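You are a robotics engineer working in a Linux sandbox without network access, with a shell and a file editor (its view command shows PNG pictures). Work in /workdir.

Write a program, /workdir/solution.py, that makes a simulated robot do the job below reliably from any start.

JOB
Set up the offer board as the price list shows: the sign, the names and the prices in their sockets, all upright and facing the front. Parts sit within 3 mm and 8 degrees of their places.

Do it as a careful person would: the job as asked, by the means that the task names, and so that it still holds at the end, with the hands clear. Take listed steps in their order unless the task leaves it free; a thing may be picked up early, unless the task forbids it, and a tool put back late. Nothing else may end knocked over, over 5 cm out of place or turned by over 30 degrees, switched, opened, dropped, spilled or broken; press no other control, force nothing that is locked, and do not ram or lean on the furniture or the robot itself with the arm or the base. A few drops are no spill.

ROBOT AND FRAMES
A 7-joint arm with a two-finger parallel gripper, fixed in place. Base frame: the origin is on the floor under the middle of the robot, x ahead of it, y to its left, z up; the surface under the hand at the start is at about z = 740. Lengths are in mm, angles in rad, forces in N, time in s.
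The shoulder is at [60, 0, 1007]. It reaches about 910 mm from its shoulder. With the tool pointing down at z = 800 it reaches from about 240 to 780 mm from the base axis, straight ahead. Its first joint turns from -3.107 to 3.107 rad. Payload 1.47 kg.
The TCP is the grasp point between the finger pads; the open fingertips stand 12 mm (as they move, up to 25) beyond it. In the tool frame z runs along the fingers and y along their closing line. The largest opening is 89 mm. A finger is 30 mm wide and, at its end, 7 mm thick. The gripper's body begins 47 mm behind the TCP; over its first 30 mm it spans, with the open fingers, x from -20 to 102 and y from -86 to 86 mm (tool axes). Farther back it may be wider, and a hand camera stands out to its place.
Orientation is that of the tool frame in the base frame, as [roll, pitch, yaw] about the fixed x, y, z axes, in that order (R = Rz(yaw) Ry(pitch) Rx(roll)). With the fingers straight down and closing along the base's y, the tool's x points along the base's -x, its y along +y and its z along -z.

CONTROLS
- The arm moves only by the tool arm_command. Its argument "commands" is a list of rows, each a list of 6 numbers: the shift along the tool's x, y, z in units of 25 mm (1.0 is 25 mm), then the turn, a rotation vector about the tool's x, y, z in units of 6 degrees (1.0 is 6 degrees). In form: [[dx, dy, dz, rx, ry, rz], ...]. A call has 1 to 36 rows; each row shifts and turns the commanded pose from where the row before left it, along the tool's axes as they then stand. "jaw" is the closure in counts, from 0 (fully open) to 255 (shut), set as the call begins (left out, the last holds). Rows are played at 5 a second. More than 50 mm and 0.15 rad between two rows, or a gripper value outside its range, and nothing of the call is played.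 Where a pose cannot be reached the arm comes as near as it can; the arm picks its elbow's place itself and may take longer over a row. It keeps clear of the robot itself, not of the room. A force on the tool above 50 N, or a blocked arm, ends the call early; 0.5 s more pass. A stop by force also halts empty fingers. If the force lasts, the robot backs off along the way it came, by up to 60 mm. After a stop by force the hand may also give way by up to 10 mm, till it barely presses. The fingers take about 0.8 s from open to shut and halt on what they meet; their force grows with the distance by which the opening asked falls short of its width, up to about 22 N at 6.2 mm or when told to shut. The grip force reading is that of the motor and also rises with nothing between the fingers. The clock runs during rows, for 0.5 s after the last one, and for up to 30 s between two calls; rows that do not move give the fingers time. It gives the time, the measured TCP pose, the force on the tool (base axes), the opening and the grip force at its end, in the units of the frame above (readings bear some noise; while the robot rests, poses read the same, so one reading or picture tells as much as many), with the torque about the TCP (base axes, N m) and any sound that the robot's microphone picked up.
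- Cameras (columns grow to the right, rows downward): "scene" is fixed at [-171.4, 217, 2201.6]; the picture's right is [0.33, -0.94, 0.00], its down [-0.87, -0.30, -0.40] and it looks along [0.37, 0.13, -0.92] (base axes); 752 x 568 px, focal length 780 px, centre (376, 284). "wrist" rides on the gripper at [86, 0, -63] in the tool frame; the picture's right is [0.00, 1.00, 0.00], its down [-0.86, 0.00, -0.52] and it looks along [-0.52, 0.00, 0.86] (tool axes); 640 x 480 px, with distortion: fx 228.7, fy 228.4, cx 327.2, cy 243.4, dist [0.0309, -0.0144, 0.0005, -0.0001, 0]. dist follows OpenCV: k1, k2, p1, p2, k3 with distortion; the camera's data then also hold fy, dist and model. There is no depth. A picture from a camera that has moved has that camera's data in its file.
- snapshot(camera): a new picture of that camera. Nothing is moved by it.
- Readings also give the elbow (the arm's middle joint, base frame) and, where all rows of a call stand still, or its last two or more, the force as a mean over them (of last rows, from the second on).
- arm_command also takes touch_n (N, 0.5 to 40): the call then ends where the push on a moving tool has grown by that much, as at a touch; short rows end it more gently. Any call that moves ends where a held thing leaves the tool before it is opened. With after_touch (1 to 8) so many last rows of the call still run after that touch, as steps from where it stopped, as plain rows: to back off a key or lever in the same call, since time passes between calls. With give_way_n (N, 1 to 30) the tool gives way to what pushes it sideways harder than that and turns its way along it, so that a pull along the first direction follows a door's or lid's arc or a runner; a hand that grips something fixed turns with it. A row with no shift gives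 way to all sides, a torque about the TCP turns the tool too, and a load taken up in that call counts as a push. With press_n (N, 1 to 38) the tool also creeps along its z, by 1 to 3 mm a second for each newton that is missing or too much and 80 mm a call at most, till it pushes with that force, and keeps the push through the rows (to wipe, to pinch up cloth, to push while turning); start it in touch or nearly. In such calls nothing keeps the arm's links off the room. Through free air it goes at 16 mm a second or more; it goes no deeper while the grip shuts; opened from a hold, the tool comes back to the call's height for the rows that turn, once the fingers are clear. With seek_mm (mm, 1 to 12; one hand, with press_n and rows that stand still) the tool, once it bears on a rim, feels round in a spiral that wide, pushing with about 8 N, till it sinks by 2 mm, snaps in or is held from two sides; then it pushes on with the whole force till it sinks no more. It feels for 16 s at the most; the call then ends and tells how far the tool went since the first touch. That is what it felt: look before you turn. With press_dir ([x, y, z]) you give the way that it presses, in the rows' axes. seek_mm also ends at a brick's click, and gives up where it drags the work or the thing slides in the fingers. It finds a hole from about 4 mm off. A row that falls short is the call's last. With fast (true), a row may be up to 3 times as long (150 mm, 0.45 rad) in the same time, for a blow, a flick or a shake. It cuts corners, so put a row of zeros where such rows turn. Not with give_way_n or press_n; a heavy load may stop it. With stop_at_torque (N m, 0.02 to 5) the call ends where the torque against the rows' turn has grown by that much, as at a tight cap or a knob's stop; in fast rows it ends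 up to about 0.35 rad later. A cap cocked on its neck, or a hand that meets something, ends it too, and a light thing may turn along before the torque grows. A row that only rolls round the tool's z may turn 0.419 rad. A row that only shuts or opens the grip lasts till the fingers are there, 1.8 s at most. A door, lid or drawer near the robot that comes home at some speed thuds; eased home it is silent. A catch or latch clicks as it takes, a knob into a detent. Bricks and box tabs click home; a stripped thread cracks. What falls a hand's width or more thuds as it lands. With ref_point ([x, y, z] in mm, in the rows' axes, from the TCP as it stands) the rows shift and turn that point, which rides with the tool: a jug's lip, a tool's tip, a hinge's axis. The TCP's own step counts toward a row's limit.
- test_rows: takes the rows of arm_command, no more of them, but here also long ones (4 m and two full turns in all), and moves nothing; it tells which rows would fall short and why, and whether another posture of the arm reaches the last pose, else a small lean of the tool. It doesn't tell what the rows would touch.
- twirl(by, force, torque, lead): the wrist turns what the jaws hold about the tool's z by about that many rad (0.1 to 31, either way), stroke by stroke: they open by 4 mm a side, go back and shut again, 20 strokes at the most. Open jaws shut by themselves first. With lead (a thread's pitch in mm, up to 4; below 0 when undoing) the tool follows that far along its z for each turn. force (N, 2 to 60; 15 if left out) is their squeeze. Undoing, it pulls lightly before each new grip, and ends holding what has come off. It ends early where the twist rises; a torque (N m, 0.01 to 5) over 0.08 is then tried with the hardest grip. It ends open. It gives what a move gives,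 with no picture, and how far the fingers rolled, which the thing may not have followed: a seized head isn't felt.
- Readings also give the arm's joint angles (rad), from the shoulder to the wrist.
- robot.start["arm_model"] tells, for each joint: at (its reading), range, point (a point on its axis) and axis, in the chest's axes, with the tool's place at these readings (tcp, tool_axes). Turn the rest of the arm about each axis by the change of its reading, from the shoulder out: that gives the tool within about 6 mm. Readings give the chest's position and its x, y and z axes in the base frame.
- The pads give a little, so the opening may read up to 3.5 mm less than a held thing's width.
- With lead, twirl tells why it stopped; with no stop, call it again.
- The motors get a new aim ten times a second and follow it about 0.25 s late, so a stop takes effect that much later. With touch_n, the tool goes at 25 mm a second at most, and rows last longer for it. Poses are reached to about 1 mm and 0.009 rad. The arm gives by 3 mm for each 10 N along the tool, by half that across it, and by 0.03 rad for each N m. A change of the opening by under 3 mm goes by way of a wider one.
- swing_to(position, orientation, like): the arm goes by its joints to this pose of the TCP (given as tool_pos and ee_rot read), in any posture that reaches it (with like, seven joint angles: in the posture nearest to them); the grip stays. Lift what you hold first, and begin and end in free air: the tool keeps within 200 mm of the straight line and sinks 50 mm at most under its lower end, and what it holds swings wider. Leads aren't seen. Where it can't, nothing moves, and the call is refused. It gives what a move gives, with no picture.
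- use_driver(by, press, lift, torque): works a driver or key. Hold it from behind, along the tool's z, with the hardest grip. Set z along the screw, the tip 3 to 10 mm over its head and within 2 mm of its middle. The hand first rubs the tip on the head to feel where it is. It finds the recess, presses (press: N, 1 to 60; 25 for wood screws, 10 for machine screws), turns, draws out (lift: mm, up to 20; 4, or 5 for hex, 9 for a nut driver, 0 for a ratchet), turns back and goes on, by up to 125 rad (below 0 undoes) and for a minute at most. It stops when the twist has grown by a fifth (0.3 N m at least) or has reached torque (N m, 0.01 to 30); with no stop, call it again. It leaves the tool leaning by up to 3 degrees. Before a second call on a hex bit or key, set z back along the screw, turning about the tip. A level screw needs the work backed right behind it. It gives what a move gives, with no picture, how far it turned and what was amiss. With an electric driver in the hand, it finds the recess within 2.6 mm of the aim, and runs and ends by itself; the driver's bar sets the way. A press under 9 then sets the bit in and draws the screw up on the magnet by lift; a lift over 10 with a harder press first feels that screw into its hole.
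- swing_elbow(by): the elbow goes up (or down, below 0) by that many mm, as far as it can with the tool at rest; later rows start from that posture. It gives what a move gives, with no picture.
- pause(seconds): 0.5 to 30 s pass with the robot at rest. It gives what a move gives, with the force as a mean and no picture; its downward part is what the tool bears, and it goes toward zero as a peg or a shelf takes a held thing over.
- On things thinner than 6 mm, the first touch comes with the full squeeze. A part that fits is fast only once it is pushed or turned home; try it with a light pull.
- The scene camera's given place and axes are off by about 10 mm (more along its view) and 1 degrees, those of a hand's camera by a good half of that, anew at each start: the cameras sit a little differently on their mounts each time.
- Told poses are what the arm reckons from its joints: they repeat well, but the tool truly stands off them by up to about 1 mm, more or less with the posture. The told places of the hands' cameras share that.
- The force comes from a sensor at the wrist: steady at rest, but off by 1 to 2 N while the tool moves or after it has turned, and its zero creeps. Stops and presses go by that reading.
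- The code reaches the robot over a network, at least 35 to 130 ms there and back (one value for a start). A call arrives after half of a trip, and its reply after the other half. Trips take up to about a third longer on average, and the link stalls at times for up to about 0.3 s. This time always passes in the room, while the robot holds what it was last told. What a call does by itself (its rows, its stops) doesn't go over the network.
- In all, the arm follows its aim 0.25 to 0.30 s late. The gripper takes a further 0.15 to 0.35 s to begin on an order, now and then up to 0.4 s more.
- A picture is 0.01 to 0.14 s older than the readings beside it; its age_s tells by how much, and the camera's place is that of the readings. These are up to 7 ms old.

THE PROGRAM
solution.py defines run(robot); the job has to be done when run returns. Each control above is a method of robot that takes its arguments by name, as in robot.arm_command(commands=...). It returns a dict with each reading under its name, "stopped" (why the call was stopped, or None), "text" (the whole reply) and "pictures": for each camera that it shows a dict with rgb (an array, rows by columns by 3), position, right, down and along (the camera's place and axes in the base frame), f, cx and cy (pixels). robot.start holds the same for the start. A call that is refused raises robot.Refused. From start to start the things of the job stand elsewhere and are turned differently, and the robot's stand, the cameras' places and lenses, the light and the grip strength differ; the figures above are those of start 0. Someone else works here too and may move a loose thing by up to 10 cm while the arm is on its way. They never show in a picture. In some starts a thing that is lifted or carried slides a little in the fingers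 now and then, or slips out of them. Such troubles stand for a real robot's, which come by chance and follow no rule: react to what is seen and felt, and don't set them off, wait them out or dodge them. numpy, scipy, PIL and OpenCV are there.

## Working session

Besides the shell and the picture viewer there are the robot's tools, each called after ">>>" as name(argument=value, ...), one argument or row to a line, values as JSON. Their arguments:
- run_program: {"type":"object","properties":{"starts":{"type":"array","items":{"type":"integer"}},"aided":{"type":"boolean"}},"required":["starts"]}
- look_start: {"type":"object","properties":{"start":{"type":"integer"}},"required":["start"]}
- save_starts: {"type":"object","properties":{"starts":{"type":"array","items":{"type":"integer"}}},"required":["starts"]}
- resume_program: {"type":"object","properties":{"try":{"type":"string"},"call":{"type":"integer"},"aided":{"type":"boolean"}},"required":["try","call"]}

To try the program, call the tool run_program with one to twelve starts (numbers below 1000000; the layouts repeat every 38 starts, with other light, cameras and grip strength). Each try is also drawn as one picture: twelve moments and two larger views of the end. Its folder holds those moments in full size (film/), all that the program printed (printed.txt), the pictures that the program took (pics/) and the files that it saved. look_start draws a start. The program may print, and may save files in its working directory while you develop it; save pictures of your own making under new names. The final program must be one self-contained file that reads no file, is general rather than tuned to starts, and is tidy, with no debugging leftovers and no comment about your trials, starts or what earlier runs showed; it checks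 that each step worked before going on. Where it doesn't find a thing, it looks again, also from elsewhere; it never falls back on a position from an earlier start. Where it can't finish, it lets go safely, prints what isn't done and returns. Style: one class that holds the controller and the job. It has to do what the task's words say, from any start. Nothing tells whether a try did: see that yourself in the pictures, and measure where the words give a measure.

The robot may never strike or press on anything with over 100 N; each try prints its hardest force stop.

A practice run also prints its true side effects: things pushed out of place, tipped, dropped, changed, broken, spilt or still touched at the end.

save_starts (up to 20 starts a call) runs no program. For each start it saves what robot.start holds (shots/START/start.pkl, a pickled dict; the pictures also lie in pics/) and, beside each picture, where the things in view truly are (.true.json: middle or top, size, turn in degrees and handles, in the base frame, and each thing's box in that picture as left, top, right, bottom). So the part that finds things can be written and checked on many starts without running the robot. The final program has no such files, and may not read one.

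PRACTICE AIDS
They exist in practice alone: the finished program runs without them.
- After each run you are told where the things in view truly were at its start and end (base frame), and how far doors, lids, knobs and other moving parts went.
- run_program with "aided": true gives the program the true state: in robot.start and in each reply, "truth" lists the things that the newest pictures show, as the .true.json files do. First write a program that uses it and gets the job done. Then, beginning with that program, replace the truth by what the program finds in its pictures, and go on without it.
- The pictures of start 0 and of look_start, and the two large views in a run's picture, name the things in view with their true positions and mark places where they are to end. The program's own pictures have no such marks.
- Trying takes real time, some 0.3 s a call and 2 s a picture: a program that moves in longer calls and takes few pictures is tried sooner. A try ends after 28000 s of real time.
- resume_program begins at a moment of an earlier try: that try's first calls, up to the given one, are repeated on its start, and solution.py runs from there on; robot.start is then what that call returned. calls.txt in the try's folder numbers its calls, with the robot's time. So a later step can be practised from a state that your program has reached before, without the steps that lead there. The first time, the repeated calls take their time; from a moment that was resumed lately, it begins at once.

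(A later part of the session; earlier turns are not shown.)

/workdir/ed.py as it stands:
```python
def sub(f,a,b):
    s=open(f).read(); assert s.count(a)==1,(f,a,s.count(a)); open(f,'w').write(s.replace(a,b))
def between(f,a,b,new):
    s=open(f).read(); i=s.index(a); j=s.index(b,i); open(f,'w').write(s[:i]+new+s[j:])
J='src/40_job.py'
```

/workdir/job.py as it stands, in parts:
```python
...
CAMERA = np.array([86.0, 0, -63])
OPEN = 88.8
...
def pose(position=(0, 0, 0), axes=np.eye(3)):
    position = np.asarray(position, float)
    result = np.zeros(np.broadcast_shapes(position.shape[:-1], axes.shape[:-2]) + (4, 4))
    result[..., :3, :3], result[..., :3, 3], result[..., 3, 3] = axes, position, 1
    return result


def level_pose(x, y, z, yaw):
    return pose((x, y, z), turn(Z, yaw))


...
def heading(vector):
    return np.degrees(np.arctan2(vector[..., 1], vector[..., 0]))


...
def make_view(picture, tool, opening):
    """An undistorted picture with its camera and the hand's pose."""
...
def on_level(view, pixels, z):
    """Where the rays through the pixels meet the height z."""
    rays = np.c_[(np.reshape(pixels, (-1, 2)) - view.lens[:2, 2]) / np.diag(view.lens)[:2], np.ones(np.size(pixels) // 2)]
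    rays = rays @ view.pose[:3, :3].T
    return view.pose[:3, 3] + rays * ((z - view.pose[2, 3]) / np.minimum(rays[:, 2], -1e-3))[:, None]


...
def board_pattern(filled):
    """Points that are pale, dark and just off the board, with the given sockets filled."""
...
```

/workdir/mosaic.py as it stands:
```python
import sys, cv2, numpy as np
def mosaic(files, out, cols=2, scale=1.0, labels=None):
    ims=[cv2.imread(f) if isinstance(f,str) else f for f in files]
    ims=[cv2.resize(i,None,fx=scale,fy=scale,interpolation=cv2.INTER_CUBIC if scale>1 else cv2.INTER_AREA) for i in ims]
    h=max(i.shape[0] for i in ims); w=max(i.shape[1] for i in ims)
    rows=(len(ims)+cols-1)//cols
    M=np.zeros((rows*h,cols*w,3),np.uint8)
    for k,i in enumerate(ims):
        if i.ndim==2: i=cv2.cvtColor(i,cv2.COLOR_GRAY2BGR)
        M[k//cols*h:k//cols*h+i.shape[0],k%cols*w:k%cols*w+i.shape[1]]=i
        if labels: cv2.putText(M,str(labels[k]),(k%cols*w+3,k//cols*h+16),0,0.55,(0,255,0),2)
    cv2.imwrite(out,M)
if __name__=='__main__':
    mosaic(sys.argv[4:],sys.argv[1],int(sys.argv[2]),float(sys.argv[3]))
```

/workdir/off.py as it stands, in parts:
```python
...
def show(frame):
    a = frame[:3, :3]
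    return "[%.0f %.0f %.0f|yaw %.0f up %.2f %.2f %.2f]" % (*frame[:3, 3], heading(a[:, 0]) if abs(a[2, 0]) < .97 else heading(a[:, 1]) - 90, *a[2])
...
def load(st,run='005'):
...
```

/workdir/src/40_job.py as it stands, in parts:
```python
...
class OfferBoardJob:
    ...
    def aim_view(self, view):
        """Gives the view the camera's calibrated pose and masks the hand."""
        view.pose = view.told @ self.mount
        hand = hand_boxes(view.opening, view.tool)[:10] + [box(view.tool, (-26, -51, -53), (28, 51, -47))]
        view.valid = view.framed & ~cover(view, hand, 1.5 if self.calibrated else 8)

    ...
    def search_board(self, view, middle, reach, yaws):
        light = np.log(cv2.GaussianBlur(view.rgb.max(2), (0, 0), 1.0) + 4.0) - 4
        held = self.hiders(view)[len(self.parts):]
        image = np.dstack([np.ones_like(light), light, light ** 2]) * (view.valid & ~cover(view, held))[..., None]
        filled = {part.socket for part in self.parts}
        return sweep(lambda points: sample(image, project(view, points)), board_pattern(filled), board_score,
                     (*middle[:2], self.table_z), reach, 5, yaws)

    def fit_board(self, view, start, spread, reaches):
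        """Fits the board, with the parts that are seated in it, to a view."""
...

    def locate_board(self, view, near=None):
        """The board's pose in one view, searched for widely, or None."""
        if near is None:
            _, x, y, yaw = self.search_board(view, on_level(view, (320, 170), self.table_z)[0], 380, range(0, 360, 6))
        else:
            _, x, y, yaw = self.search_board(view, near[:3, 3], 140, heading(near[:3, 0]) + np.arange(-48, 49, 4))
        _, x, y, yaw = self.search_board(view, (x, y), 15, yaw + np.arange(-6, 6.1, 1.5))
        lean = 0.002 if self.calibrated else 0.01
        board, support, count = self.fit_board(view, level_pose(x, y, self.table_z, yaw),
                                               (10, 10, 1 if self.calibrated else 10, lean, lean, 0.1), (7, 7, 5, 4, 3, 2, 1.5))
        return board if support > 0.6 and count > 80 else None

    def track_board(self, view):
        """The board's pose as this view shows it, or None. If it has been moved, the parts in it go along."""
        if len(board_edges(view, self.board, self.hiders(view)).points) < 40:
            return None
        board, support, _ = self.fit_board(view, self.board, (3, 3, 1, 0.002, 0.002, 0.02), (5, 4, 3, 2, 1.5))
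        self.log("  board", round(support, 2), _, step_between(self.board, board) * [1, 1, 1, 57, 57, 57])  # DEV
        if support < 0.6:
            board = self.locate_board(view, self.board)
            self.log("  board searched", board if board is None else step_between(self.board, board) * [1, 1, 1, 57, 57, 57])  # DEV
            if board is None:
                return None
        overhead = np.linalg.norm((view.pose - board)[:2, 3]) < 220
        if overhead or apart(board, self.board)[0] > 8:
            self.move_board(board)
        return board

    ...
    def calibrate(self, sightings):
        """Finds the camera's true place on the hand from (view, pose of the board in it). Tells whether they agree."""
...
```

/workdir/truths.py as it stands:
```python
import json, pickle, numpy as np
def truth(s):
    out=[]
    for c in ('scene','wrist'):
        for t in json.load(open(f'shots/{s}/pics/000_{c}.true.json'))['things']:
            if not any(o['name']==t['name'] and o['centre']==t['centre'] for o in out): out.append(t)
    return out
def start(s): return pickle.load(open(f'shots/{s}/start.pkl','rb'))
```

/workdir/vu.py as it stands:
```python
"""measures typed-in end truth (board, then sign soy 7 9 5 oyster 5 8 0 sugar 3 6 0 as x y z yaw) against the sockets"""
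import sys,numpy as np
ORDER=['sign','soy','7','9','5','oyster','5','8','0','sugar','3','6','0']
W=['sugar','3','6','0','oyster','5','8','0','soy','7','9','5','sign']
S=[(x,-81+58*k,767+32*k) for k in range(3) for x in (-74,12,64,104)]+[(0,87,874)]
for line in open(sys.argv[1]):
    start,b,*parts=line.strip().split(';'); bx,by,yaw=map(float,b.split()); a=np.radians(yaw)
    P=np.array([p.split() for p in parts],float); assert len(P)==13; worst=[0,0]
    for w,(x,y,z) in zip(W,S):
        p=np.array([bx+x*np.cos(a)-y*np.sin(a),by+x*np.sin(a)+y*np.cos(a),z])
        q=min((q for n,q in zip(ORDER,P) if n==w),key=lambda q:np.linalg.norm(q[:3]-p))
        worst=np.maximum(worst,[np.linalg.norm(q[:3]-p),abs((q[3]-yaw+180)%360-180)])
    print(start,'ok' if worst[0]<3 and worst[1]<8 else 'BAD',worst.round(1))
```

>>> run_program(
  starts=[752483,169268,947825,187862,192476,114623,932284,187303,674398,734466],
  aided=false,
)

```text
start 752483: the program ran to its end; ended at 633 s after 335 calls; force stops 0; side effects: none; picture: runs/028_start752483/film.png
truly, at the start (base frame, mm): offer board middle [503.0, 528.0, 798.0], turned -140.0 degrees; offer sign middle [273.0, 727.0, 772.0], turned -52.0 degrees; soy sauce name block middle [259.0, 397.0, 758.0], turned 0.0 degrees; number seven block middle [646.0, 364.0, 758.0], turned 75.0 degrees; number nine block middle [515.0, 293.0, 762.0], turned 139.0 degrees; number five block middle [572.0, 313.0, 762.0], turned 4.0 degrees; oyster sauce name block middle [374.0, 344.0, 758.0], turned -1.0 degrees; number five block middle [703.0, 84.0, 758.0], turned -127.0 degrees; number eight block middle [443.0, 302.0, 758.0], turned 132.0 degrees; number zero block middle [778.0, 175.0, 758.0],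 turned -12.0 degrees; sugar name block middle [185.0, 660.0, 762.0], turned -35.0 degrees; number three block middle [289.0, 310.0, 758.0], turned 113.0 degrees; number six block middle [359.0, 231.0, 758.0], turned -26.0 degrees; number zero block middle [422.0, 184.0, 758.0], turned 115.0 degrees; number two block middle [516.0, 198.0, 762.0], turned -65.0 degrees
truly, at the end (base frame, mm): offer board middle [503.0, 528.0, 798.0], turned -140.0 degrees; offer sign middle [559.0, 462.0, 874.0], turned -140.0 degrees; soy sauce name block middle [582.0, 549.0, 831.0], turned -141.0 degrees; number seven block middle [517.0, 494.0, 831.0], turned -141.0 degrees; number nine block middle [477.0, 460.0, 831.0], turned -140.0 degrees; number five block middle [479.0, 539.0, 799.0], turned -140.0 degrees; oyster sauce name block middle [546.0, 593.0, 799.0], turned -141.0 degrees; number five block middle [446.0, 435.0, 831.0], turned -140.0 degrees; number eight block middle [440.0, 504.0, 799.0], turned -140.0 degrees; number zero block middle [409.0, 478.0, 799.0], turned -140.0 degrees; sugar name block middle [509.0, 638.0, 767.0], turned -140.0 degrees; number three block middle [442.0, 583.0, 767.0], turned -140.0 degrees; number six block middle [403.0, 550.0, 767.0], turned -140.0 degrees; number zero block middle [371.0, 523.0, 767.0], turned -140.0 degrees; name tray middle [188.0, 661.0, 746.0], turned -52.0 degrees; vinegar name block middle [128.0, 652.0, 762.0], turned -58.0 degrees
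The offer board is set up.

start 169268: the program ran to its end; ended at 582 s after 317 calls; force stops 0; side effects: none; picture: runs/028_start169268/film.png
truly, at the start (base frame, mm): offer board middle [396.0, 373.0, 798.0], turned -132.0 degrees; offer sign middle [228.0, 610.0, 772.0], turned -45.0 degrees; soy sauce name block middle [153.0, 321.0, 758.0], turned 113.0 degrees; number seven block middle [354.0, 172.0, 758.0], turned -10.0 degrees; number nine block middle [374.0, 80.0, 758.0], turned -48.0 degrees; number five block middle [617.0, 280.0, 758.0], turned -119.0 degrees; oyster sauce name block middle [50.0, 490.0, 762.0], turned 125.0 degrees; number five block middle [597.0, 328.0, 758.0], turned -160.0 degrees; number eight block middle [463.0, -18.0, 758.0], turned 170.0 degrees; number zero block middle [692.0, 25.0, 758.0], turned -99.0 degrees; sugar name block middle [280.0, 709.0, 758.0], turned -65.0 degrees; number three block middle [633.0, -53.0, 758.0], turned -162.0 degrees; number six block middle [217.0, 242.0, 758.0], turned 108.0 degrees; number zero block middle [648.0, 440.0, 758.0], turned 11.0 degrees; number two block middle [481.0, 92.0, 762.0], turned -65.0 degrees; number one block middle [569.0, 95.0, 762.0], turned -45.0 degrees
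truly, at the end (base frame, mm): offer board middle [396.0, 373.0, 798.0], turned -132.0 degrees; offer sign middle [461.0, 315.0, 874.0], turned -131.0 degrees; soy sauce name block middle [471.0, 405.0, 831.0], turned -132.0 degrees; number seven block middle [414.0, 340.0, 831.0], turned -131.0 degrees; number nine block middle [379.0, 302.0, 831.0], turned -132.0 degrees; number five block middle [353.0, 271.0, 831.0], turned -132.0 degrees; oyster sauce name block middle [427.0, 443.0, 799.0], turned -132.0 degrees; number five block middle [370.0, 379.0, 799.0], turned -131.0 degrees; number eight block middle [336.0, 340.0, 799.0], turned -132.0 degrees; number zero block middle [309.0, 310.0, 799.0], turned -132.0 degrees; sugar name block middle [384.0, 482.0, 767.0], turned -131.0 degrees; number three block middle [327.0, 418.0, 767.0], turned -132.0 degrees; number six block middle [293.0, 379.0, 767.0], turned -132.0 degrees; number zero block middle [267.0, 348.0, 767.0], turned -132.0 degrees; name tray middle [152.0, 534.0, 746.0], turned -45.0 degrees; vinegar name block middle [93.0, 518.0, 762.0], turned -51.0 degrees
The offer board is set up.

start 947825: the program ran to its end; ended at 293 s after 173 calls; force stops 0; side effects: none; picture: runs/028_start947825/film.png
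truly, at the start (base frame, mm): offer board middle [525.0, 90.0, 798.0], turned -90.0 degrees; offer sign middle [563.0, 358.0, 772.0], turned -83.0 degrees; soy sauce name block middle [465.0, 318.0, 762.0], turned 4.0 degrees; number seven block middle [514.0, -432.0, 758.0], turned -103.0 degrees; number nine block middle [300.0, -268.0, 758.0], turned -150.0 degrees; number five block middle [522.0, -96.0, 762.0], turned -23.0 degrees; oyster sauce name block middle [298.0, 317.0, 758.0], turned 104.0 degrees; number five block middle [342.0, -220.0, 758.0], turned 91.0 degrees; number eight block middle [699.0, 30.0, 758.0], turned 175.0 degrees; number zero block middle [340.0, -17.0, 758.0], turned -33.0 degrees; sugar name block middle [512.0, 535.0, 758.0], turned -31.0 degrees; number three block middle [626.0, -157.0, 758.0], turned -129.0 degrees; number six block middle [357.0, -273.0, 758.0], turned -1.0 degrees; number zero block middle [462.0, -291.0, 762.0], turned -92.0 degrees; number two block middle [415.0, -168.0, 762.0], turned -109.0 degrees; number one block middle [481.0, -227.0, 762.0], turned -89.0 degrees
truly, at the end (base frame, mm): offer board middle [525.0, 90.0, 798.0], turned -90.0 degrees; offer sign middle [563.0, 358.0, 772.0], turned -83.0 degrees; soy sauce name block middle [465.0, 318.0, 762.0], turned 4.0 degrees; number seven block middle [514.0, -432.0, 758.0], turned -103.0 degrees; number nine block middle [300.0, -268.0, 758.0], turned -150.0 degrees; number five block middle [522.0, -96.0, 762.0], turned -23.0 degrees; oyster sauce name block middle [298.0, 317.0, 758.0], turned 104.0 degrees; number five block middle [342.0, -220.0, 758.0], turned 91.0 degrees; number eight block middle [699.0, 30.0, 758.0], turned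 175.0 degrees; number zero block middle [340.0, -17.0, 758.0], turned -33.0 degrees; sugar name block middle [512.0, 535.0, 758.0], turned -31.0 degrees; number three block middle [626.0, -157.0, 758.0], turned -129.0 degrees; number six block middle [357.0, -273.0, 758.0], turned -1.0 degrees; number zero block middle [462.0, -291.0, 762.0], turned -92.0 degrees; number two block middle [415.0, -168.0, 762.0], turned -109.0 degrees; number tray middle [480.0, -197.0, 746.0], turned -89.0 degrees
Interrupted: the camera could not be calibrated on the board
Interrupted: the camera could not be calibrated on the board
Interrupted: the camera could not be calibrated on the board
Interrupted: the camera could not be calibrated on the board
Not done: socket 1, socket 2, socket 3, socket 4, socket 5, socket 6, socket 7, socket 8, socket 9, socket 10, socket 11, socket 12, socket 13

start 187862: the program ran to its end; ended at 580 s after 312 calls; force stops 0; side effects: none; picture: runs/028_start187862/film.png
truly, at the start (base frame, mm): offer board middle [517.0, 417.0, 798.0], turned 43.0 degrees; offer sign middle [297.0, 607.0, 772.0], turned -52.0 degrees; soy sauce name block middle [83.0, 404.0, 758.0], turned -45.0 degrees; number seven block middle [452.0, 191.0, 758.0], turned -84.0 degrees; number nine block middle [404.0, 109.0, 758.0], turned 48.0 degrees; number five block middle [729.0, 290.0, 758.0], turned 29.0 degrees; oyster sauce name block middle [154.0, 441.0, 762.0], turned -73.0 degrees; number five block middle [307.0, 382.0, 758.0], turned -21.0 degrees; number eight block middle [436.0, 72.0, 758.0], turned -82.0 degrees; number zero block middle [572.0, -36.0, 758.0], turned 11.0 degrees; sugar name block middle [211.0,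 564.0, 762.0], turned 128.0 degrees; number three block middle [329.0, 205.0, 758.0], turned 38.0 degrees; number six block middle [703.0, -60.0, 758.0], turned 91.0 degrees; number zero block middle [846.0, 32.0, 758.0], turned 13.0 degrees; vinegar name block middle [152.0, 531.0, 762.0], turned -58.0 degrees; name tray middle [212.0, 540.0, 746.0], turned -52.0 degrees
truly, at the end (base frame, mm): offer board middle [517.0, 417.0, 798.0], turned 43.0 degrees; offer sign middle [457.0, 481.0, 874.0], turned 43.0 degrees; soy sauce name block middle [438.0, 392.0, 831.0], turned 43.0 degrees; number seven block middle [502.0, 451.0, 831.0], turned 42.0 degrees; number nine block middle [540.0, 486.0, 831.0], turned 42.0 degrees; number five block middle [570.0, 513.0, 831.0], turned 42.0 degrees; oyster sauce name block middle [477.0, 349.0, 799.0], turned 42.0 degrees; number five block middle [541.0, 408.0, 799.0], turned 43.0 degrees; number eight block middle [579.0, 444.0, 799.0], turned 43.0 degrees; number zero block middle [648.0, 428.0, 767.0], turned 43.0 degrees; sugar name block middle [516.0, 307.0, 767.0], turned 42.0 degrees; number three block middle [580.0, 365.0, 767.0], turned 43.0 degrees; number six block middle [619.0, 401.0, 767.0], turned 43.0 degrees; number zero block middle [608.0, 470.0, 799.0], turned 43.0 degrees; number two block middle [552.0, 92.0, 762.0], turned -65.0 degrees; number tray middle [619.0, 117.0, 746.0], turned -45.0 degrees
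The offer board is set up.

start 192476: the program ran to its end; ended at 666 s after 375 calls; force stops 0; side effects: none; picture: runs/028_start192476/film.png
truly, at the start (base frame, mm): offer board middle [458.0, 109.0, 798.0], turned -93.0 degrees; offer sign middle [546.0, 390.0, 772.0], turned -93.0 degrees; soy sauce name block middle [650.0, 121.0, 758.0], turned -1.0 degrees; number seven block middle [304.0, -40.0, 758.0], turned -18.0 degrees; number nine block middle [513.0, -248.0, 762.0], turned -90.0 degrees; number five block middle [614.0, -44.0, 758.0], turned -81.0 degrees; oyster sauce name block middle [639.0, 371.0, 758.0], turned -76.0 degrees; number five block middle [511.0, -360.0, 758.0], turned -88.0 degrees; number eight block middle [771.0, 40.0, 758.0], turned 17.0 degrees; number zero block middle [302.0, 29.0, 758.0], turned -34.0 degrees; sugar name block middle [260.0, 322.0, 749.0], turned 97.0 degrees; number three block middle [287.0, -253.0, 758.0], turned 102.0 degrees; number six block middle [484.0, -457.0, 758.0], turned -151.0 degrees; number zero block middle [459.0, -186.0, 762.0], turned 78.0 degrees; number two block middle [355.0, -175.0, 762.0], turned -110.0 degrees; number tray middle [420.0, -205.0, 746.0], turned -90.0 degrees
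truly, at the end (base frame, mm): offer board middle [458.0, 109.0, 798.0], turned -93.0 degrees; offer sign middle [545.0, 105.0, 874.0], turned -93.0 degrees; soy sauce name block middle [497.0, 181.0, 831.0], turned -93.0 degrees; number seven block middle [492.0, 95.0, 831.0], turned -93.0 degrees; number nine block middle [490.0, 43.0, 831.0], turned -93.0 degrees; number five block middle [434.0, 98.0, 799.0], turned -93.0 degrees; oyster sauce name block middle [440.0, 184.0, 799.0], turned -93.0 degrees; number five block middle [488.0, 4.0, 831.0], turned -93.0 degrees; number eight block middle [432.0, 46.0, 799.0], turned -93.0 degrees; number zero block middle [372.0, 11.0, 767.0], turned -93.0 degrees; sugar name block middle [381.0, 187.0, 767.0], turned -93.0 degrees; number three block middle [377.0, 102.0, 767.0], turned -93.0 degrees; number six block middle [374.0, 50.0, 767.0], turned -93.0 degrees; number zero block middle [430.0, 7.0, 799.0], turned -93.0 degrees; name tray middle [438.0, 395.0, 746.0], turned -93.0 degrees; vinegar name block middle [386.0, 428.0, 762.0], turned -99.0 degrees
The offer board is set up.

start 114623: the program ran to its end; ended at 564 s after 301 calls; force stops 0; side effects: none; picture: runs/028_start114623/film.png
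truly, at the start (base frame, mm): offer board middle [533.0, -100.0, 798.0], turned -180.0 degrees; offer sign middle [533.0, 231.0, 772.0], turned -91.0 degrees; soy sauce name block middle [365.0, 25.0, 758.0], turned -77.0 degrees; number seven block middle [308.0, -567.0, 758.0], turned -46.0 degrees; number nine block middle [665.0, -295.0, 758.0], turned -177.0 degrees; number five block middle [281.0, -426.0, 758.0], turned -38.0 degrees; oyster sauce name block middle [488.0, 85.0, 758.0], turned 162.0 degrees; number five block middle [288.0, -89.0, 758.0], turned -56.0 degrees; number eight block middle [346.0, -385.0, 762.0], turned -18.0 degrees; number zero block middle [465.0, -393.0, 762.0], turned -127.0 degrees; sugar name block middle [609.0, 49.0, 758.0], turned 175.0 degrees; number three block middle [281.0, -316.0, 758.0], turned 172.0 degrees; number six block middle [315.0, -194.0, 758.0], turned 40.0 degrees; number zero block middle [273.0, -218.0, 758.0], turned 90.0 degrees; number two block middle [355.0, -325.0, 762.0], turned -110.0 degrees; number one block middle [420.0, -385.0, 762.0], turned -90.0 degrees
truly, at the end (base frame, mm): offer board middle [533.0, -100.0, 798.0], turned -180.0 degrees; offer sign middle [533.0, -187.0, 874.0], turned -180.0 degrees; soy sauce name block middle [607.0, -134.0, 831.0], turned -180.0 degrees; number seven block middle [521.0, -135.0, 831.0], turned -180.0 degrees; number nine block middle [469.0, -135.0, 831.0], turned -180.0 degrees; number five block middle [430.0, -136.0, 831.0], turned -180.0 degrees; oyster sauce name block middle [607.0, -76.0, 799.0], turned -180.0 degrees; number five block middle [521.0, -77.0, 799.0], turned -180.0 degrees; number eight block middle [469.0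, -77.0, 799.0], turned 180.0 degrees; number zero block middle [429.0, -77.0, 799.0], turned -180.0 degrees; sugar name block middle [607.0, -19.0, 767.0], turned -179.0 degrees; number three block middle [520.0, -18.0, 767.0], turned -180.0 degrees; number six block middle [469.0, -19.0, 767.0], turned 180.0 degrees; number zero block middle [428.0, -19.0, 767.0], turned -179.0 degrees; name tray middle [425.0, 233.0, 746.0], turned -91.0 degrees; vinegar name block middle [372.0, 263.0, 762.0], turned -97.0 degrees
The offer board is set up.

start 932284: the program ran to its end; ended at 652 s after 378 calls; force stops 0; side effects: none; picture: runs/028_start932284/film.png
truly, at the start (base frame, mm): offer board middle [283.0, 426.0, 798.0], turned -49.0 degrees; offer sign middle [133.0, 702.0, 772.0], turned -43.0 degrees; soy sauce name block middle [370.0, 561.0, 758.0], turned -33.0 degrees; number seven block middle [294.0, 159.0, 758.0], turned 105.0 degrees; number nine block middle [589.0, -31.0, 758.0], turned -80.0 degrees; number five block middle [561.0, 160.0, 762.0], turned 116.0 degrees; oyster sauce name block middle [68.0, 651.0, 762.0], turned -154.0 degrees; number five block middle [521.0, 124.0, 762.0], turned 87.0 degrees; number eight block middle [576.0, 227.0, 762.0], turned 81.0 degrees; number zero block middle [527.0, 380.0, 758.0], turned -104.0 degrees; sugar name block middle [132.0, 359.0, 758.0], turned -24.0 degrees; number three block middle [412.0, 37.0, 758.0], turned -171.0 degrees; number six block middle [447.0, 6.0, 758.0], turned -66.0 degrees; number zero block middle [671.0, 60.0, 758.0], turned -51.0 degrees; number two block middle [418.0, 175.0, 762.0], turned -65.0 degrees; number tray middle [486.0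, 199.0, 746.0], turned -45.0 degrees
truly, at the end (base frame, mm): offer board middle [283.0, 426.0, 798.0], turned -49.0 degrees; offer sign middle [348.0, 484.0, 874.0], turned -49.0 degrees; soy sauce name block middle [261.0, 505.0, 831.0], turned -49.0 degrees; number seven block middle [317.0, 440.0, 831.0], turned -49.0 degrees; number nine block middle [352.0, 402.0, 831.0], turned -48.0 degrees; number five block middle [377.0, 372.0, 831.0], turned -49.0 degrees; oyster sauce name block middle [217.0, 467.0, 799.0], turned -49.0 degrees; number five block middle [274.0, 402.0, 799.0], turned -49.0 degrees; number eight block middle [307.0, 364.0, 799.0], turned -49.0 degrees; number zero block middle [291.0, 295.0, 767.0], turned -49.0 degrees; sugar name block middle [173.0, 429.0, 767.0], turned -49.0 degrees; number three block middle [230.0, 364.0, 767.0], turned -49.0 degrees; number six block middle [265.0, 325.0, 767.0], turned -49.0 degrees; number zero block middle [334.0, 333.0, 799.0], turned -49.0 degrees; number two block middle [418.0, 175.0, 762.0], turned -65.0 degrees; vinegar name block middle [0.0, 605.0, 762.0], turned -49.0 degrees
'5': the part does not go into its socket
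The offer board is set up.

start 187303: the program ran to its end; ended at 578 s after 311 calls; force stops 0; side effects: none; picture: runs/028_start187303/film.png
truly, at the start (base frame, mm): offer board middle [415.0, 473.0, 798.0], turned -45.0 degrees; offer sign middle [257.0, 719.0, 772.0], turned -34.0 degrees; soy sauce name block middle [232.0, 572.0, 762.0], turned 71.0 degrees; number seven block middle [313.0, 333.0, 758.0], turned -37.0 degrees; number nine block middle [528.0, 60.0, 758.0], turned -144.0 degrees; number five block middle [635.0, 386.0, 758.0], turned 154.0 degrees; oyster sauce name block middle [241.0, 380.0, 758.0], turned -79.0 degrees; number five block middle [814.0, 87.0, 758.0], turned -167.0 degrees; number eight block middle [653.0, 534.0, 758.0], turned -12.0 degrees; number zero block middle [723.0, 152.0, 758.0], turned 146.0 degrees; sugar name block middle [507.0, 649.0, 758.0], turned 3.0 degrees; number three block middle [380.0, 292.0, 758.0], turned -48.0 degrees; number six block middle [566.0, 25.0, 758.0], turned 15.0 degrees; number zero block middle [349.0, 238.0, 758.0], turned 27.0 degrees; vinegar name block middle [136.0, 606.0, 762.0], turned -46.0 degrees; name tray middle [193.0, 627.0, 746.0], turned -40.0 degrees
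truly, at the end (base frame, mm): offer board middle [415.0, 473.0, 798.0], turned -45.0 degrees; offer sign middle [477.0, 535.0, 874.0], turned -45.0 degrees; soy sauce name block middle [388.0, 551.0, 831.0], turned -45.0 degrees; number seven block middle [449.0, 490.0, 831.0], turned -45.0 degrees; number nine block middle [486.0, 453.0, 831.0], turned -45.0 degrees; number five block middle [408.0, 448.0, 799.0], turned -45.0 degrees; oyster sauce name block middle [347.0, 510.0, 799.0], turned -45.0 degrees; number five block middle [514.0, 425.0, 831.0], turned -45.0 degrees; number eight block middle [445.0, 412.0, 799.0], turned -45.0 degrees; number zero block middle [473.0, 383.0, 799.0], turned -45.0 degrees; sugar name block middle [306.0, 468.0, 767.0], turned -45.0 degrees; number three block middle [367.0, 407.0, 767.0], turned -45.0 degrees; number six block middle [404.0, 371.0, 767.0], turned -45.0 degrees; number zero block middle [432.0, 343.0, 767.0], turned -45.0 degrees; number two block middle [516.0, 198.0, 762.0], turned -65.0 degrees; number tray middle [583.0, 223.0, 746.0], turned -45.0 degrees
The offer board is set up.

start 674398: the program ran to its end; ended at 610 s after 325 calls; force stops 0; side effects: none; picture: runs/028_start674398/film.png
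truly, at the start (base frame, mm): offer board middle [378.0, 506.0, 798.0], turned -45.0 degrees; offer sign middle [215.0, 745.0, 772.0], turned -50.0 degrees; soy sauce name block middle [137.0, 713.0, 762.0], turned -166.0 degrees; number seven block middle [354.0, 260.0, 758.0], turned -5.0 degrees; number nine block middle [397.0, 160.0, 758.0], turned -86.0 degrees; number five block middle [358.0, 331.0, 758.0], turned -178.0 degrees; oyster sauce name block middle [70.0, 585.0, 762.0], turned -46.0 degrees; number five block middle [462.0, 132.0, 758.0], turned 93.0 degrees; number eight block middle [420.0, 203.0, 758.0], turned -177.0 degrees; number zero block middle [587.0, 448.0, 758.0], turned -36.0 degrees; sugar name block middle [470.0, 676.0, 758.0], turned -161.0 degrees; number three block middle [659.0, 437.0, 758.0], turned 25.0 degrees; number six block middle [564.0, 363.0, 762.0], turned -21.0 degrees; number zero block middle [323.0, 300.0, 758.0], turned 157.0 degrees; number two block middle [481.0, 233.0, 762.0], turned -65.0 degrees
truly, at the end (base frame, mm): offer board middle [378.0, 506.0, 798.0], turned -45.0 degrees; offer sign middle [440.0, 567.0, 874.0], turned -45.0 degrees; soy sauce name block middle [351.0, 582.0, 831.0], turned -45.0 degrees; number seven block middle [412.0, 522.0, 831.0], turned -45.0 degrees; number nine block middle [449.0, 485.0, 831.0], turned -45.0 degrees; number five block middle [370.0, 481.0, 799.0], turned -45.0 degrees; oyster sauce name block middle [310.0, 542.0, 799.0], turned -45.0 degrees; number five block middle [477.0, 457.0, 831.0], turned -45.0 degrees; number eight block middle [407.0, 443.0, 799.0], turned -45.0 degrees; number zero block middle [435.0, 415.0, 799.0], turned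 -45.0 degrees; sugar name block middle [269.0, 500.0, 767.0], turned -45.0 degrees; number three block middle [329.0, 440.0, 767.0], turned -45.0 degrees; number six block middle [366.0, 403.0, 767.0], turned -45.0 degrees; number zero block middle [394.0, 374.0, 767.0], turned -45.0 degrees; name tray middle [132.0, 676.0, 746.0], turned -50.0 degrees; vinegar name block middle [72.0, 665.0, 762.0], turned -56.0 degrees
The offer board is set up.

start 734466: the program ran to its end; ended at 732 s after 417 calls; force stops 0; side effects: none; picture: runs/028_start734466/film.png
truly, at the start (base frame, mm): offer board middle [403.0, 467.0, 798.0], turned -54.0 degrees; offer sign middle [264.0, 716.0, 772.0], turned -45.0 degrees; soy sauce name block middle [187.0, 695.0, 762.0], turned -106.0 degrees; number seven block middle [257.0, 331.0, 758.0], turned -154.0 degrees; number nine block middle [450.0, 159.0, 758.0], turned 98.0 degrees; number five block middle [627.0, 243.0, 762.0], turned -48.0 degrees; oyster sauce name block middle [206.0, 416.0, 758.0], turned 127.0 degrees; number five block middle [683.0, 368.0, 758.0], turned 30.0 degrees; number eight block middle [830.0, 93.0, 758.0], turned -172.0 degrees; number zero block middle [726.0, 2.0, 758.0], turned -152.0 degrees; sugar name block middle [322.0, 768.0, 758.0], turned -76.0 degrees; number three block middle [597.0, 136.0, 762.0], turned -42.0 degrees; number six block middle [584.0, -9.0, 758.0], turned 37.0 degrees; number zero block middle [610.0, 332.0, 762.0], turned 178.0 degrees; number two block middle [529.0, 201.0, 762.0], turned -67.0 degrees; number one block middle [618.0, 200.0, 762.0], turned -47.0 degrees
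truly, at the end (base frame, mm): offer board middle [403.0, 467.0, 798.0], turned -54.0 degrees; offer sign middle [472.0, 519.0, 874.0], turned -54.0 degrees; soy sauce name block middle [387.0, 548.0, 831.0], turned -54.0 degrees; number seven block middle [438.0, 479.0, 831.0], turned -54.0 degrees; number nine block middle [468.0, 436.0, 831.0], turned -54.0 degrees; number five block middle [492.0, 403.0, 831.0], turned -54.0 degrees; oyster sauce name block middle [340.0, 513.0, 799.0], turned -54.0 degrees; number five block middle [390.0, 444.0, 799.0], turned -54.0 degrees; number eight block middle [421.0, 402.0, 799.0], turned -54.0 degrees; number zero block middle [445.0, 370.0, 799.0], turned -54.0 degrees; sugar name block middle [294.0, 480.0, 767.0], turned -54.0 degrees; number three block middle [344.0, 410.0, 767.0], turned -54.0 degrees; number six block middle [375.0, 368.0, 767.0], turned -54.0 degrees; number zero block middle [398.0, 336.0, 767.0], turned -54.0 degrees; number two block middle [529.0, 201.0, 762.0], turned -67.0 degrees; number tray middle [597.0, 223.0, 746.0], turned -47.0 degrees
'SPECIAL OFFER': the part does not go into its socket
The offer board is set up.
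```

```bash
cd /workdir
cat > ends2.txt <<'E'
752483;503 528 -140;559 462 874 -140;582 549 831 -141;517 494 831 -141;477 460 831 -140;479 539 799 -140;546 593 799 -141;446 435 831 -140;440 504 799 -140;409 478 799 -140;509 638 767 -140;442 583 767 -140;403 550 767 -140;371 523 767 -140
169268;396 373 -132;461 315 874 -131;471 405 831 -132;414 340 831 -131;379 302 831 -132;353 271 831 -132;427 443 799 -132;370 379 799 -131;336 340 799 -132;309 310 799 -132;384 482 767 -131;327 418 767 -132;293 379 767 -132;267 348 767 -132
187862;517 417 43;457 481 874 43;438 392 831 43;502 451 831 42;540 486 831 42;570 513 831 42;477 349 799 42;541 408 799 43;579 444 799 43;648 428 767 43;516 307 767 42;580 365 767 43;619 401 767 43;608 470 799 43
192476;458 109 -93;545 105 874 -93;497 181 831 -93;492 95 831 -93;490 43 831 -93;434 98 799 -93;440 184 799 -93;488 4 831 -93;432 46 799 -93;372 11 767 -93;381 187 767 -93;377 102 767 -93;374 50 767 -93;430 7 799 -93
114623;533 -100 -180;533 -187 874 -180;607 -134 831 -180;521 -135 831 -180;469 -135 831 -180;430 -136 831 -180;607 -76 799 -180;521 -77 799 -180;469 -77 799 180;429 -77 799 -180;607 -19 767 -179;520 -18 767 -180;469 -19 767 180;428 -19 767 -179
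932284;283 426 -49;348 484 874 -49;261 505 831 -49;317 440 831 -49;352 402 831 -48;377 372 831 -49;217 467 799 -49;274 402 799 -49;307 364 799 -49;291 295 767 -49;173 429 767 -49;230 364 767 -49;265 325 767 -49;334 333 799 -49
187303;415 473 -45;477 535 874 -45;388 551 831 -45;449 490 831 -45;486 453 831 -45;408 448 799 -45;347 510 799 -45;514 425 831 -45;445 412 799 -45;473 383 799 -45;306 468 767 -45;367 407 767 -45;404 371 767 -45;432 343 767 -45
674398;378 506 -45;440 567 874 -45;351 582 831 -45;412 522 831 -45;449 485 831 -45;370 481 799 -45;310 542 799 -45;477 457 831 -45;407 443 799 -45;435 415 799 -45;269 500 767 -45;329 440 767 -45;366 403 767 -45;394 374 767 -45
734466;403 467 -54;472 519 874 -54;387 548 831 -54;438 479 831 -54;468 436 831 -54;492 403 831 -54;340 513 799 -54;390 444 799 -54;421 402 799 -54;445 370 799 -54;294 480 767 -54;344 410 767 -54;375 368 767 -54;398 336 767 -54
E
python vu.py ends2.txt; cat off.py; R=runs/028_start947825; ls $R/pics | grep wrist.png | head -20 | tr '\n' ' '; cat $R/pics/004_wrist.json; python - <<'E'
import cv2,glob,numpy as np
F=sorted(glob.glob('/workdir/runs/028_start947825/pics/*_wrist.png'))[1:13]
I=[cv2.putText(cv2.resize(cv2.imread(f),(480,360)),f.split('/')[-1][:3],(5,25),0,.8,(0,255,0),2) for f in F]
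cv2.imwrite('/workdir/tmp/a.png',np.vstack([np.hstack(I[i:i+4]) for i in (0,4,8)]))
E
```

```text
752483 ok [1.5 1. ]
169268 ok [2.1 1. ]
187862 ok [2.1 1. ]
192476 ok [1.7 0. ]
114623 ok [1.4 1. ]
932284 ok [1.7 1. ]
187303 ok [1.2 0. ]
674398 ok [1.5 0. ]
734466 ok [1.6 0. ]
import glob, pickle, time, sys, types, json
import numpy as np
np.set_printoptions(precision=2,suppress=True,linewidth=200)
src=''.join(open(f).read() for f in sorted(glob.glob('/workdir/src/*.py')))
open('/workdir/job.py','w').write(src)
from job import *
import job, traceback; job.traceback=traceback
from truths import *
from mosaic import mosaic
def show(frame):
    a = frame[:3, :3]
    return "[%.0f %.0f %.0f|yaw %.0f up %.2f %.2f %.2f]" % (*frame[:3, 3], heading(a[:, 0]) if abs(a[2, 0]) < .97 else heading(a[:, 1]) - 90, *a[2])
OfferBoardJob.show=staticmethod(show); OfferBoardJob.log=lambda s,*a: print(*a) if getattr(s,'verbose',0) else None
OfferBoardJob.keep_state=lambda s: None
def tool_of(r): return pose(r['tool_pos'],Rotation.from_euler('xyz',r['ee_rot']).as_matrix())
def load(st,run='005'):
    L=pickle.load(open(f'/workdir/runs/{run}_start{st}/log.pkl','rb'))
    J=OfferBoardJob(types.SimpleNamespace(start=start(st%38)))
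    for t,r,s in L:
        if 'wrist' not in s['pictures'] or r is None: continue
        v=make_view(s['pictures']['wrist'],tool_of(r),r['grip_width']); v.tag=t; v.truth=s.get('truth'); J.aim_view(v); J.views.append(v)
    J.wood=wood_tint(J.views[1])
    for v in J.views: v.wood=wood_tint(v,J.wood)
    return J
def true_board(v):
    t=[t for t in v.truth if t['name']=='offer board'][0]; return np.array([*t['centre'][:2],t['yaw']])
def xyy(b): return np.array([b[0,3],b[1,3],heading(b[:3,0])])
SETS=(25,22,6,19,7,18,14,3)
ALL=SETS+(13,15,21,28,32,37)
def loadc(st):
    J=load(st,"005" if st in SETS else "006"); J.mount,J.board,J.table_z=pickle.load(open(f'/workdir/tmp/cal{st}.pkl','rb')); J.calibrated=True
    for v in J.views: J.aim_view(v)
    return J
WORD=dict(zip('zero one two three four five six seven eight nine'.split(),'0123456789'))
def true_parts(st,v=None):
    """upright parts etc. from the union of start truth and the view's truth"""
    T=list(v.truth) if v is not None else []
    out=[]
    for t in T:
        n=t['name']
        if 'block' in n or 'sign' in n:
            kind='sign' if 'sign' in n else 'name' if 'name' in n else 'digit'
            label='SPECIAL OFFER' if kind=='sign' else n.replace(' name block','').upper() if kind=='name' else WORD[n.split()[1]]
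            out.append(Record(kind=kind,label=label,tilt=t['tilt'],pose=level_pose(*t['centre'],t['yaw']),raw=t))
    return out
def true_thing(v,name):
    for t in v.truth:
        if t['name']==name: return t
def draw_box(im,v,frame,half,col,scale=1,org=(0,0)):
    P=(project(v,apply(frame,CORNERS*half))-org+.5)*scale-.5
    for i in range(8):
        for b in (1,2,4):
            if not i&b: cv2.line(im,tuple(np.round(P[i]*16).clip(-1e6,1e6).astype(int)),tuple(np.round(P[i|b]*16).clip(-1e6,1e6).astype(int)),col,1,cv2.LINE_AA,4)
def crop(v,point,r=40,scale=4,img=None):
    c=project(v,np.array(point)).round().astype(int)-r
    src=v.rgb[...,::-1] if img is None else cv2.cvtColor((img*255).clip(0,255).astype(np.uint8),cv2.COLOR_GRAY2BGR)
    im=cv2.warpAffine(np.ascontiguousarray(src),np.float32([[1,0,-c[0]],[0,1,-c[1]]]),(2*r,2*r))
    return cv2.resize(im,None,fx=scale,fy=scale,interpolation=cv2.INTER_CUBIC),c
def replay_views(run):
    st,calls=pickle.load(open(f'/workdir/runs/{run}/calls.pkl','rb')); r=st; V=[None]
    for i,(name,k,rep) in enumerate(calls):
        if 'tool_pos' in rep: r=rep
        if name=='snapshot':
            p=dict(list(rep['pictures'].values())[0]); p['rgb']=cv2.imdecode(p['rgb'],1)
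            v=make_view(p,tool_of(r),r['grip_width']); v.truth=rep.get('truth'); v.call=i+1; v.reading=r; V.append(v)
    return st,calls,V
def gam(v,g=.75): return (255*(v.rgb[...,::-1]/255.)**g).astype(np.uint8)
class Replay:
    class Refused(Exception): pass
    def __init__(s, run):
        s.start, s.calls = pickle.load(open(f'/workdir/runs/{run}/calls.pkl','rb')); s.i = 0
    def __getattr__(s, name):
        def call(**k):
            n, kk, r = s.calls[s.i]; s.i += 1
            assert n == name, (n, name, s.i)
            if name == 'snapshot':
                r = {**r, 'pictures': {c: {**p, 'rgb': cv2.imdecode(p['rgb'], 1)} for c, p in r['pictures'].items()}}
            return r
        return call
def job_at(run, k, cache={}):
    """the job as it stood when picture k was taken, and that view (with maps)"""
    if run not in cache:
        cache.clear(); cache[run]=replay_views(run)+(pickle.load(open(f'/workdir/runs/{run}/states.pkl','rb')),)
    st,calls,V,S=cache[run]
    import copy
    J=OfferBoardJob(types.SimpleNamespace(start=st)); vars(J).update(copy.deepcopy(S[k])); v=copy.copy(V[k]); J.reading=v.reading; J.aim_view(v)
    if J.wood is not None: v.maps=colours(v,wood_tint(v,J.wood))
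    return J,v
def states(run): return pickle.load(open(f'/workdir/runs/{run}/states.pkl','rb'))

def wrapped(d): return (d+180)%360-180
000_wrist.png 003_wrist.png 006_wrist.png 008_wrist.png 010_wrist.png 013_wrist.png 017_wrist.png 021_wrist.png 024_wrist.png 028_wrist.png 032_wrist.png 036_wrist.png 040_wrist.png 044_wrist.png 048_wrist.png 054_wrist.png 058_wrist.png 060_wrist.png 063_wrist.png 065_wrist.png cat: runs/028_start947825/pics/004_wrist.json: No such file or directory
```

View /workdir/tmp/a.png

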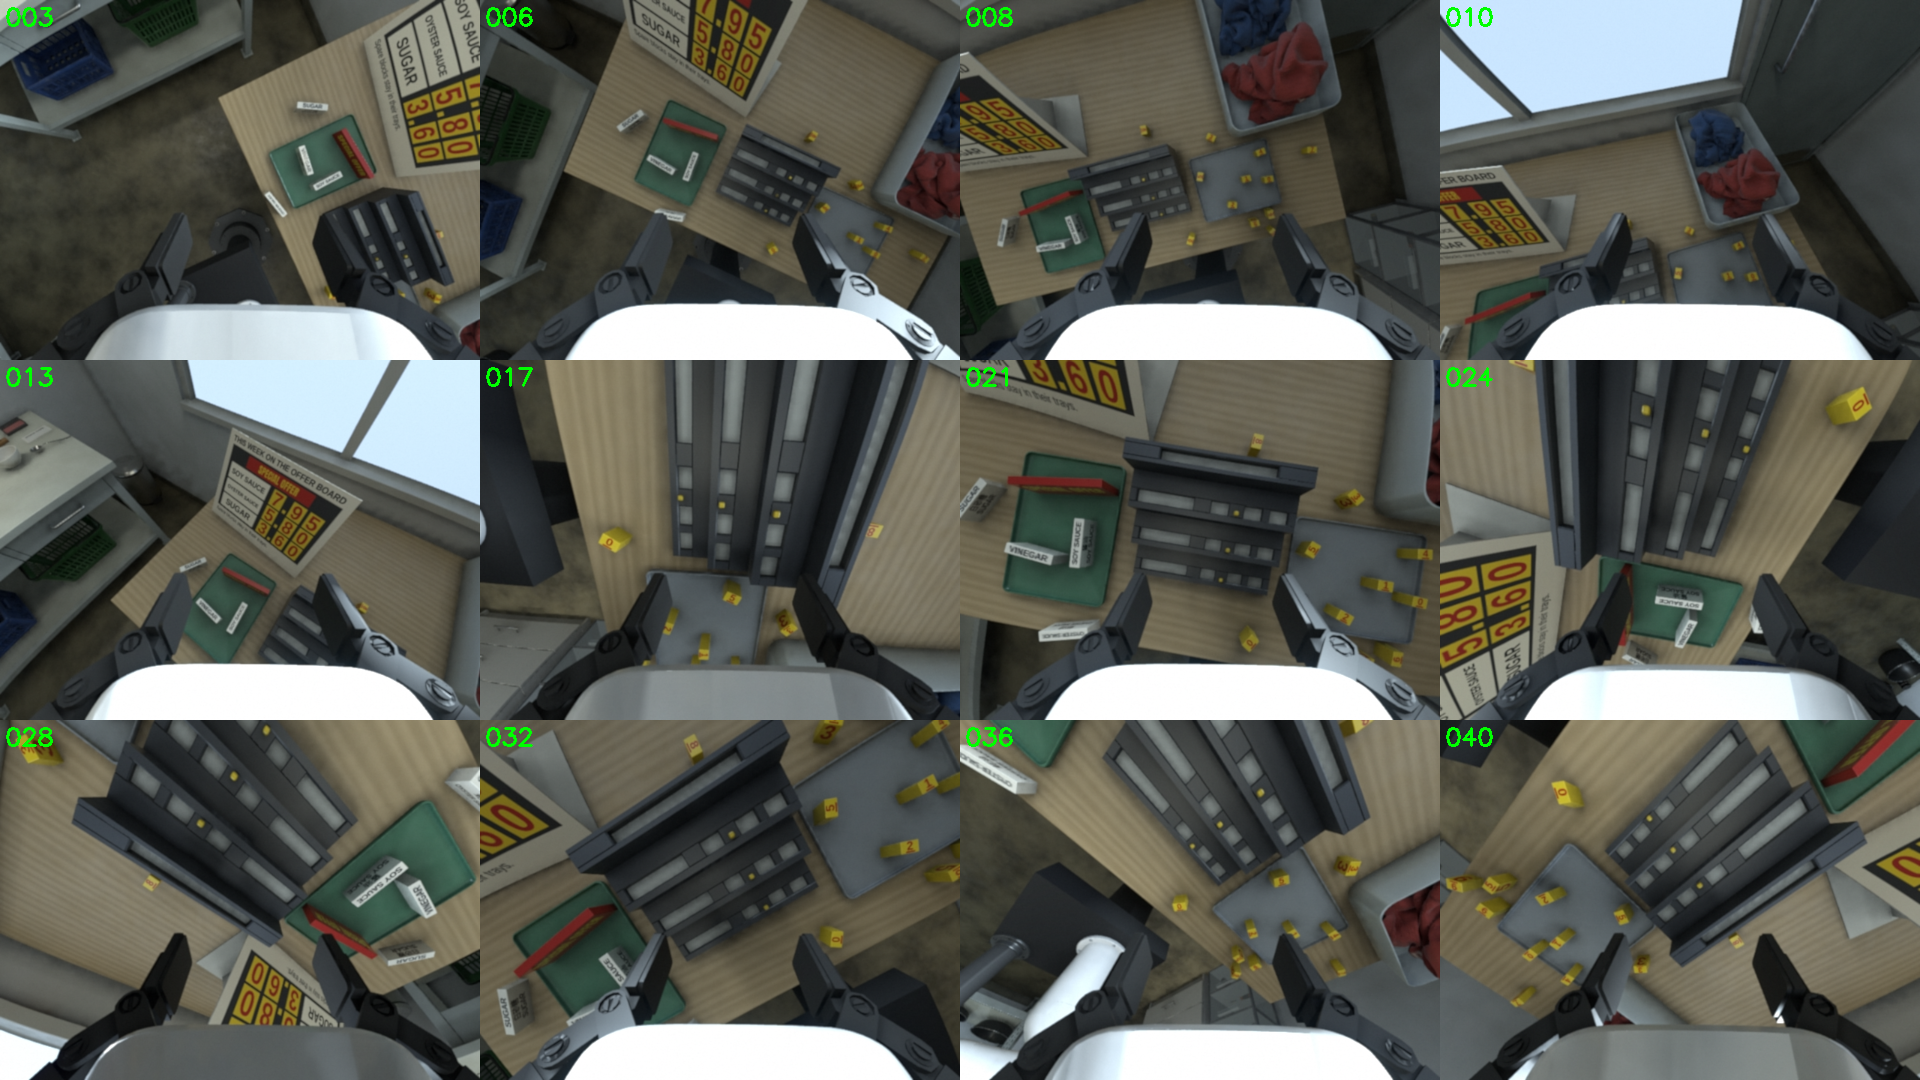

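```bash
cd /workdir; cat runs/028_start947825/pics/017_wrist.json | tr -d ' \n'; echo; cat > t58.py <<'E'
# calibration replayed from the pics/ of a final-build run
from off import *
ON=pose(CAMERA,Rotation.from_matrix(np.array([(0,1,0),(-.86,0,-.52),(-.52,0,.86)]).T).as_matrix())
def pics(run):
    V=[]
    for f in sorted(glob.glob(f'runs/{run}/pics/*_wrist.json'),key=lambda f:int(f.split('/')[-1].split('_')[0]))[1:]:
        p=json.load(open(f)); p['rgb']=cv2.imread(f[:-4]+'png')[...,::-1].copy()
        v=make_view(p,np.eye(4),OPEN); v.tool=v.told@np.linalg.inv(ON); v.tag=f.split('/')[-1][:3]; V.append(v)
    return V
if __name__=='__main__':
    V=pics(sys.argv[1]); J=OfferBoardJob(types.SimpleNamespace(start=start(int(sys.argv[1].split('start')[1])%38))); J.verbose=1
    fb=J.fit_board
    def spy(*a):
        r=fb(*a); print('   fit',show(r[0]),round(r[1],2),r[2]); return r
    J.fit_board=spy; S=[]
    for k,v in enumerate(V[:15]):
        if k in (3,4): continue
        J.aim_view(v); print(v.tag,end=''); b=J.locate_board(v,None if k<3 else J.board)
        if b is not None: S.append((v,b)); J.board=b
        if k>=8 and any(J.calibrate(S[f:]) for f in range(len(S)-3)): break
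E
python t58.py 028_start947825 | cut -c1-110 | head -60
```

```text
{"position":[505.4,78.5,981.0],"right":[0.9971,0.076,-0.0041],"down":[0.0724,-0.9299,0.3606],"along":[0.0236,-0.3598,-0.9328],"f":228.7,"cx":327.2,"cy":243.4,"fy":228.4,"dist":[0.0309,-0.0144,0.0005,-0.0001,0],"model":"radial","age_s":0.041}
003   fit [207 310 732|yaw -80 up -0.00 0.01 1.00] 0.08 340
006   fit [533 81 720|yaw -90 up 0.01 0.01 1.00] 0.94 300
008   fit [526 76 714|yaw -90 up 0.02 0.00 1.00] 0.93 271
017   fit [589 82 744|yaw -90 up 0.04 -0.01 1.00] 0.31 218
021   fit [588 82 751|yaw -90 up 0.01 0.02 1.00] 0.44 341
024   fit [574 90 742|yaw -91 up 0.04 0.01 1.00] 0.31 232
028   fit [583 94 742|yaw -91 up 0.03 0.01 1.00] 0.31 291
032   fit [579 79 744|yaw -91 up 0.04 0.06 1.00] 0.34 301
036   fit [525 78 720|yaw -90 up 0.00 0.01 1.00] 0.91 252
040   fit [590 88 742|yaw -90 up 0.04 0.00 1.00] 0.36 312
044   fit [523 82 720|yaw -90 up 0.01 0.01 1.00] 0.58 285
048   fit [575 90 750|yaw -90 up 0.01 -0.00 1.00] 0.46 324
054   fit [590 87 753|yaw -90 up -0.00 0.05 1.00] 0.37 306
```

```bash
cd /workdir && grep -h "^calibrate" runs/*/log.txt | python -c "
import sys,re,numpy as np
A=np.array([[float(x) for x in re.findall(r'-?\d+\.?\d*',l)][:8] for l in sys.stdin]); np.set_printoptions(precision=2,suppress=True,linewidth=150)
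A=A[A[:,1]<.35]; print(len(A),'sd',A.std(0),'\nmin',A.min(0),'\nmax',A.max(0)); print(np.bincount(A[:,0].astype(int)))"
cat > e_.py <<'E'
from ed import *
between(J,'    def locate_board(','    def track_board(','''    def locate_board(self, view, near=None):
        """The board's pose in one view, searched for widely, or None. To a camera that is not yet calibrated it may
        seem higher or lower than it is, and one step may then pass for the next."""
        lean, fits = 0.002 if self.calibrated else 0.01, []
        for z in self.table_z + np.array([0] if self.calibrated else [0, -14, 14, -28, 28]):
            if near is None:
                _, x, y, yaw = self.search_board(view, on_level(view, (320, 170), z)[0], 380, range(0, 360, 6))
            else:
                _, x, y, yaw = self.search_board(view, (*near[:2, 3], z), 140, heading(near[:3, 0]) + np.arange(-48, 49, 4))
            _, x, y, yaw = self.search_board(view, (x, y, z), 15, yaw + np.arange(-6, 6.1, 1.5))
            fits.append(self.fit_board(view, level_pose(x, y, z, yaw), (10, 10, 1 if self.calibrated else 10, lean, lean, 0.1),
                                       (7, 7, 5, 4, 3, 2, 1.5)))
            if fits[-1][1] > 0.85 and fits[-1][2] > 80:
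                break
        board, support, count = max(fits, key=lambda fit: fit[1] * (fit[2] > 80))
        return board if support > 0.6 and count > 80 else None

''')
sub(J,'''board_pattern(filled), board_score,
                     (*middle[:2], self.table_z), reach, 5, yaws)''','''board_pattern(filled), board_score,
                     middle, reach, 5, yaws)''')
E
python e_.py; time python t58.py 028_start947825 | cut -c1-110 | head -60
```

```text
111 sd [0.65 0.02 3.19 3.32 6.63 6.42 5.61 5.67] 
min [  4.     0.09  -8.    -8.6  -16.9  -19.8  -15.   -13.4 ] 
max [ 6.    0.23  6.7   8.9  12.3  17.6  14.4  19.  ]
[ 0  0  0  0 12 10 89]
003   fit [207 310 732|yaw -80 up -0.00 0.01 1.00] 0.08 340
   fit [334 712 743|yaw -179 up 0.00 -0.02 1.00] 0.14 323
   fit [184 280 764|yaw 90 up -0.00 0.00 1.00] 0.12 320
   fit [200 902 716|yaw 178 up -0.00 -0.02 1.00] 0.18 184
   fit [183 282 772|yaw 90 up -0.00 0.00 1.00] 0.12 313
006   fit [533 81 720|yaw -90 up 0.01 0.01 1.00] 0.94 300
008   fit [526 76 714|yaw -90 up 0.02 0.00 1.00] 0.93 271
017   fit [589 82 744|yaw -90 up 0.04 -0.01 1.00] 0.31 218
   fit [531 85 720|yaw -90 up -0.01 0.01 1.00] 0.94 278
021   fit [588 82 751|yaw -90 up 0.01 0.01 1.00] 0.47 341
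   fit [530 82 718|yaw -90 up 0.01 0.01 1.00] 0.92 321
024   fit [522 99 747|yaw -90 up 0.01 0.10 0.99] 0.35 255
   fit [517 93 719|yaw -90 up 0.01 -0.01 1.00] 0.92 275
028   fit [583 95 744|yaw -91 up 0.02 -0.00 1.00] 0.2 313
   fit [526 98 720|yaw -90 up -0.01 -0.02 1.00] 0.89 301
calibrate 6 0.16 [ -2.86   1.39 -21.47  -8.14 -14.1   -0.18]
real	0m3.899s
user	0m4.143s
sys	0m0.252s
```

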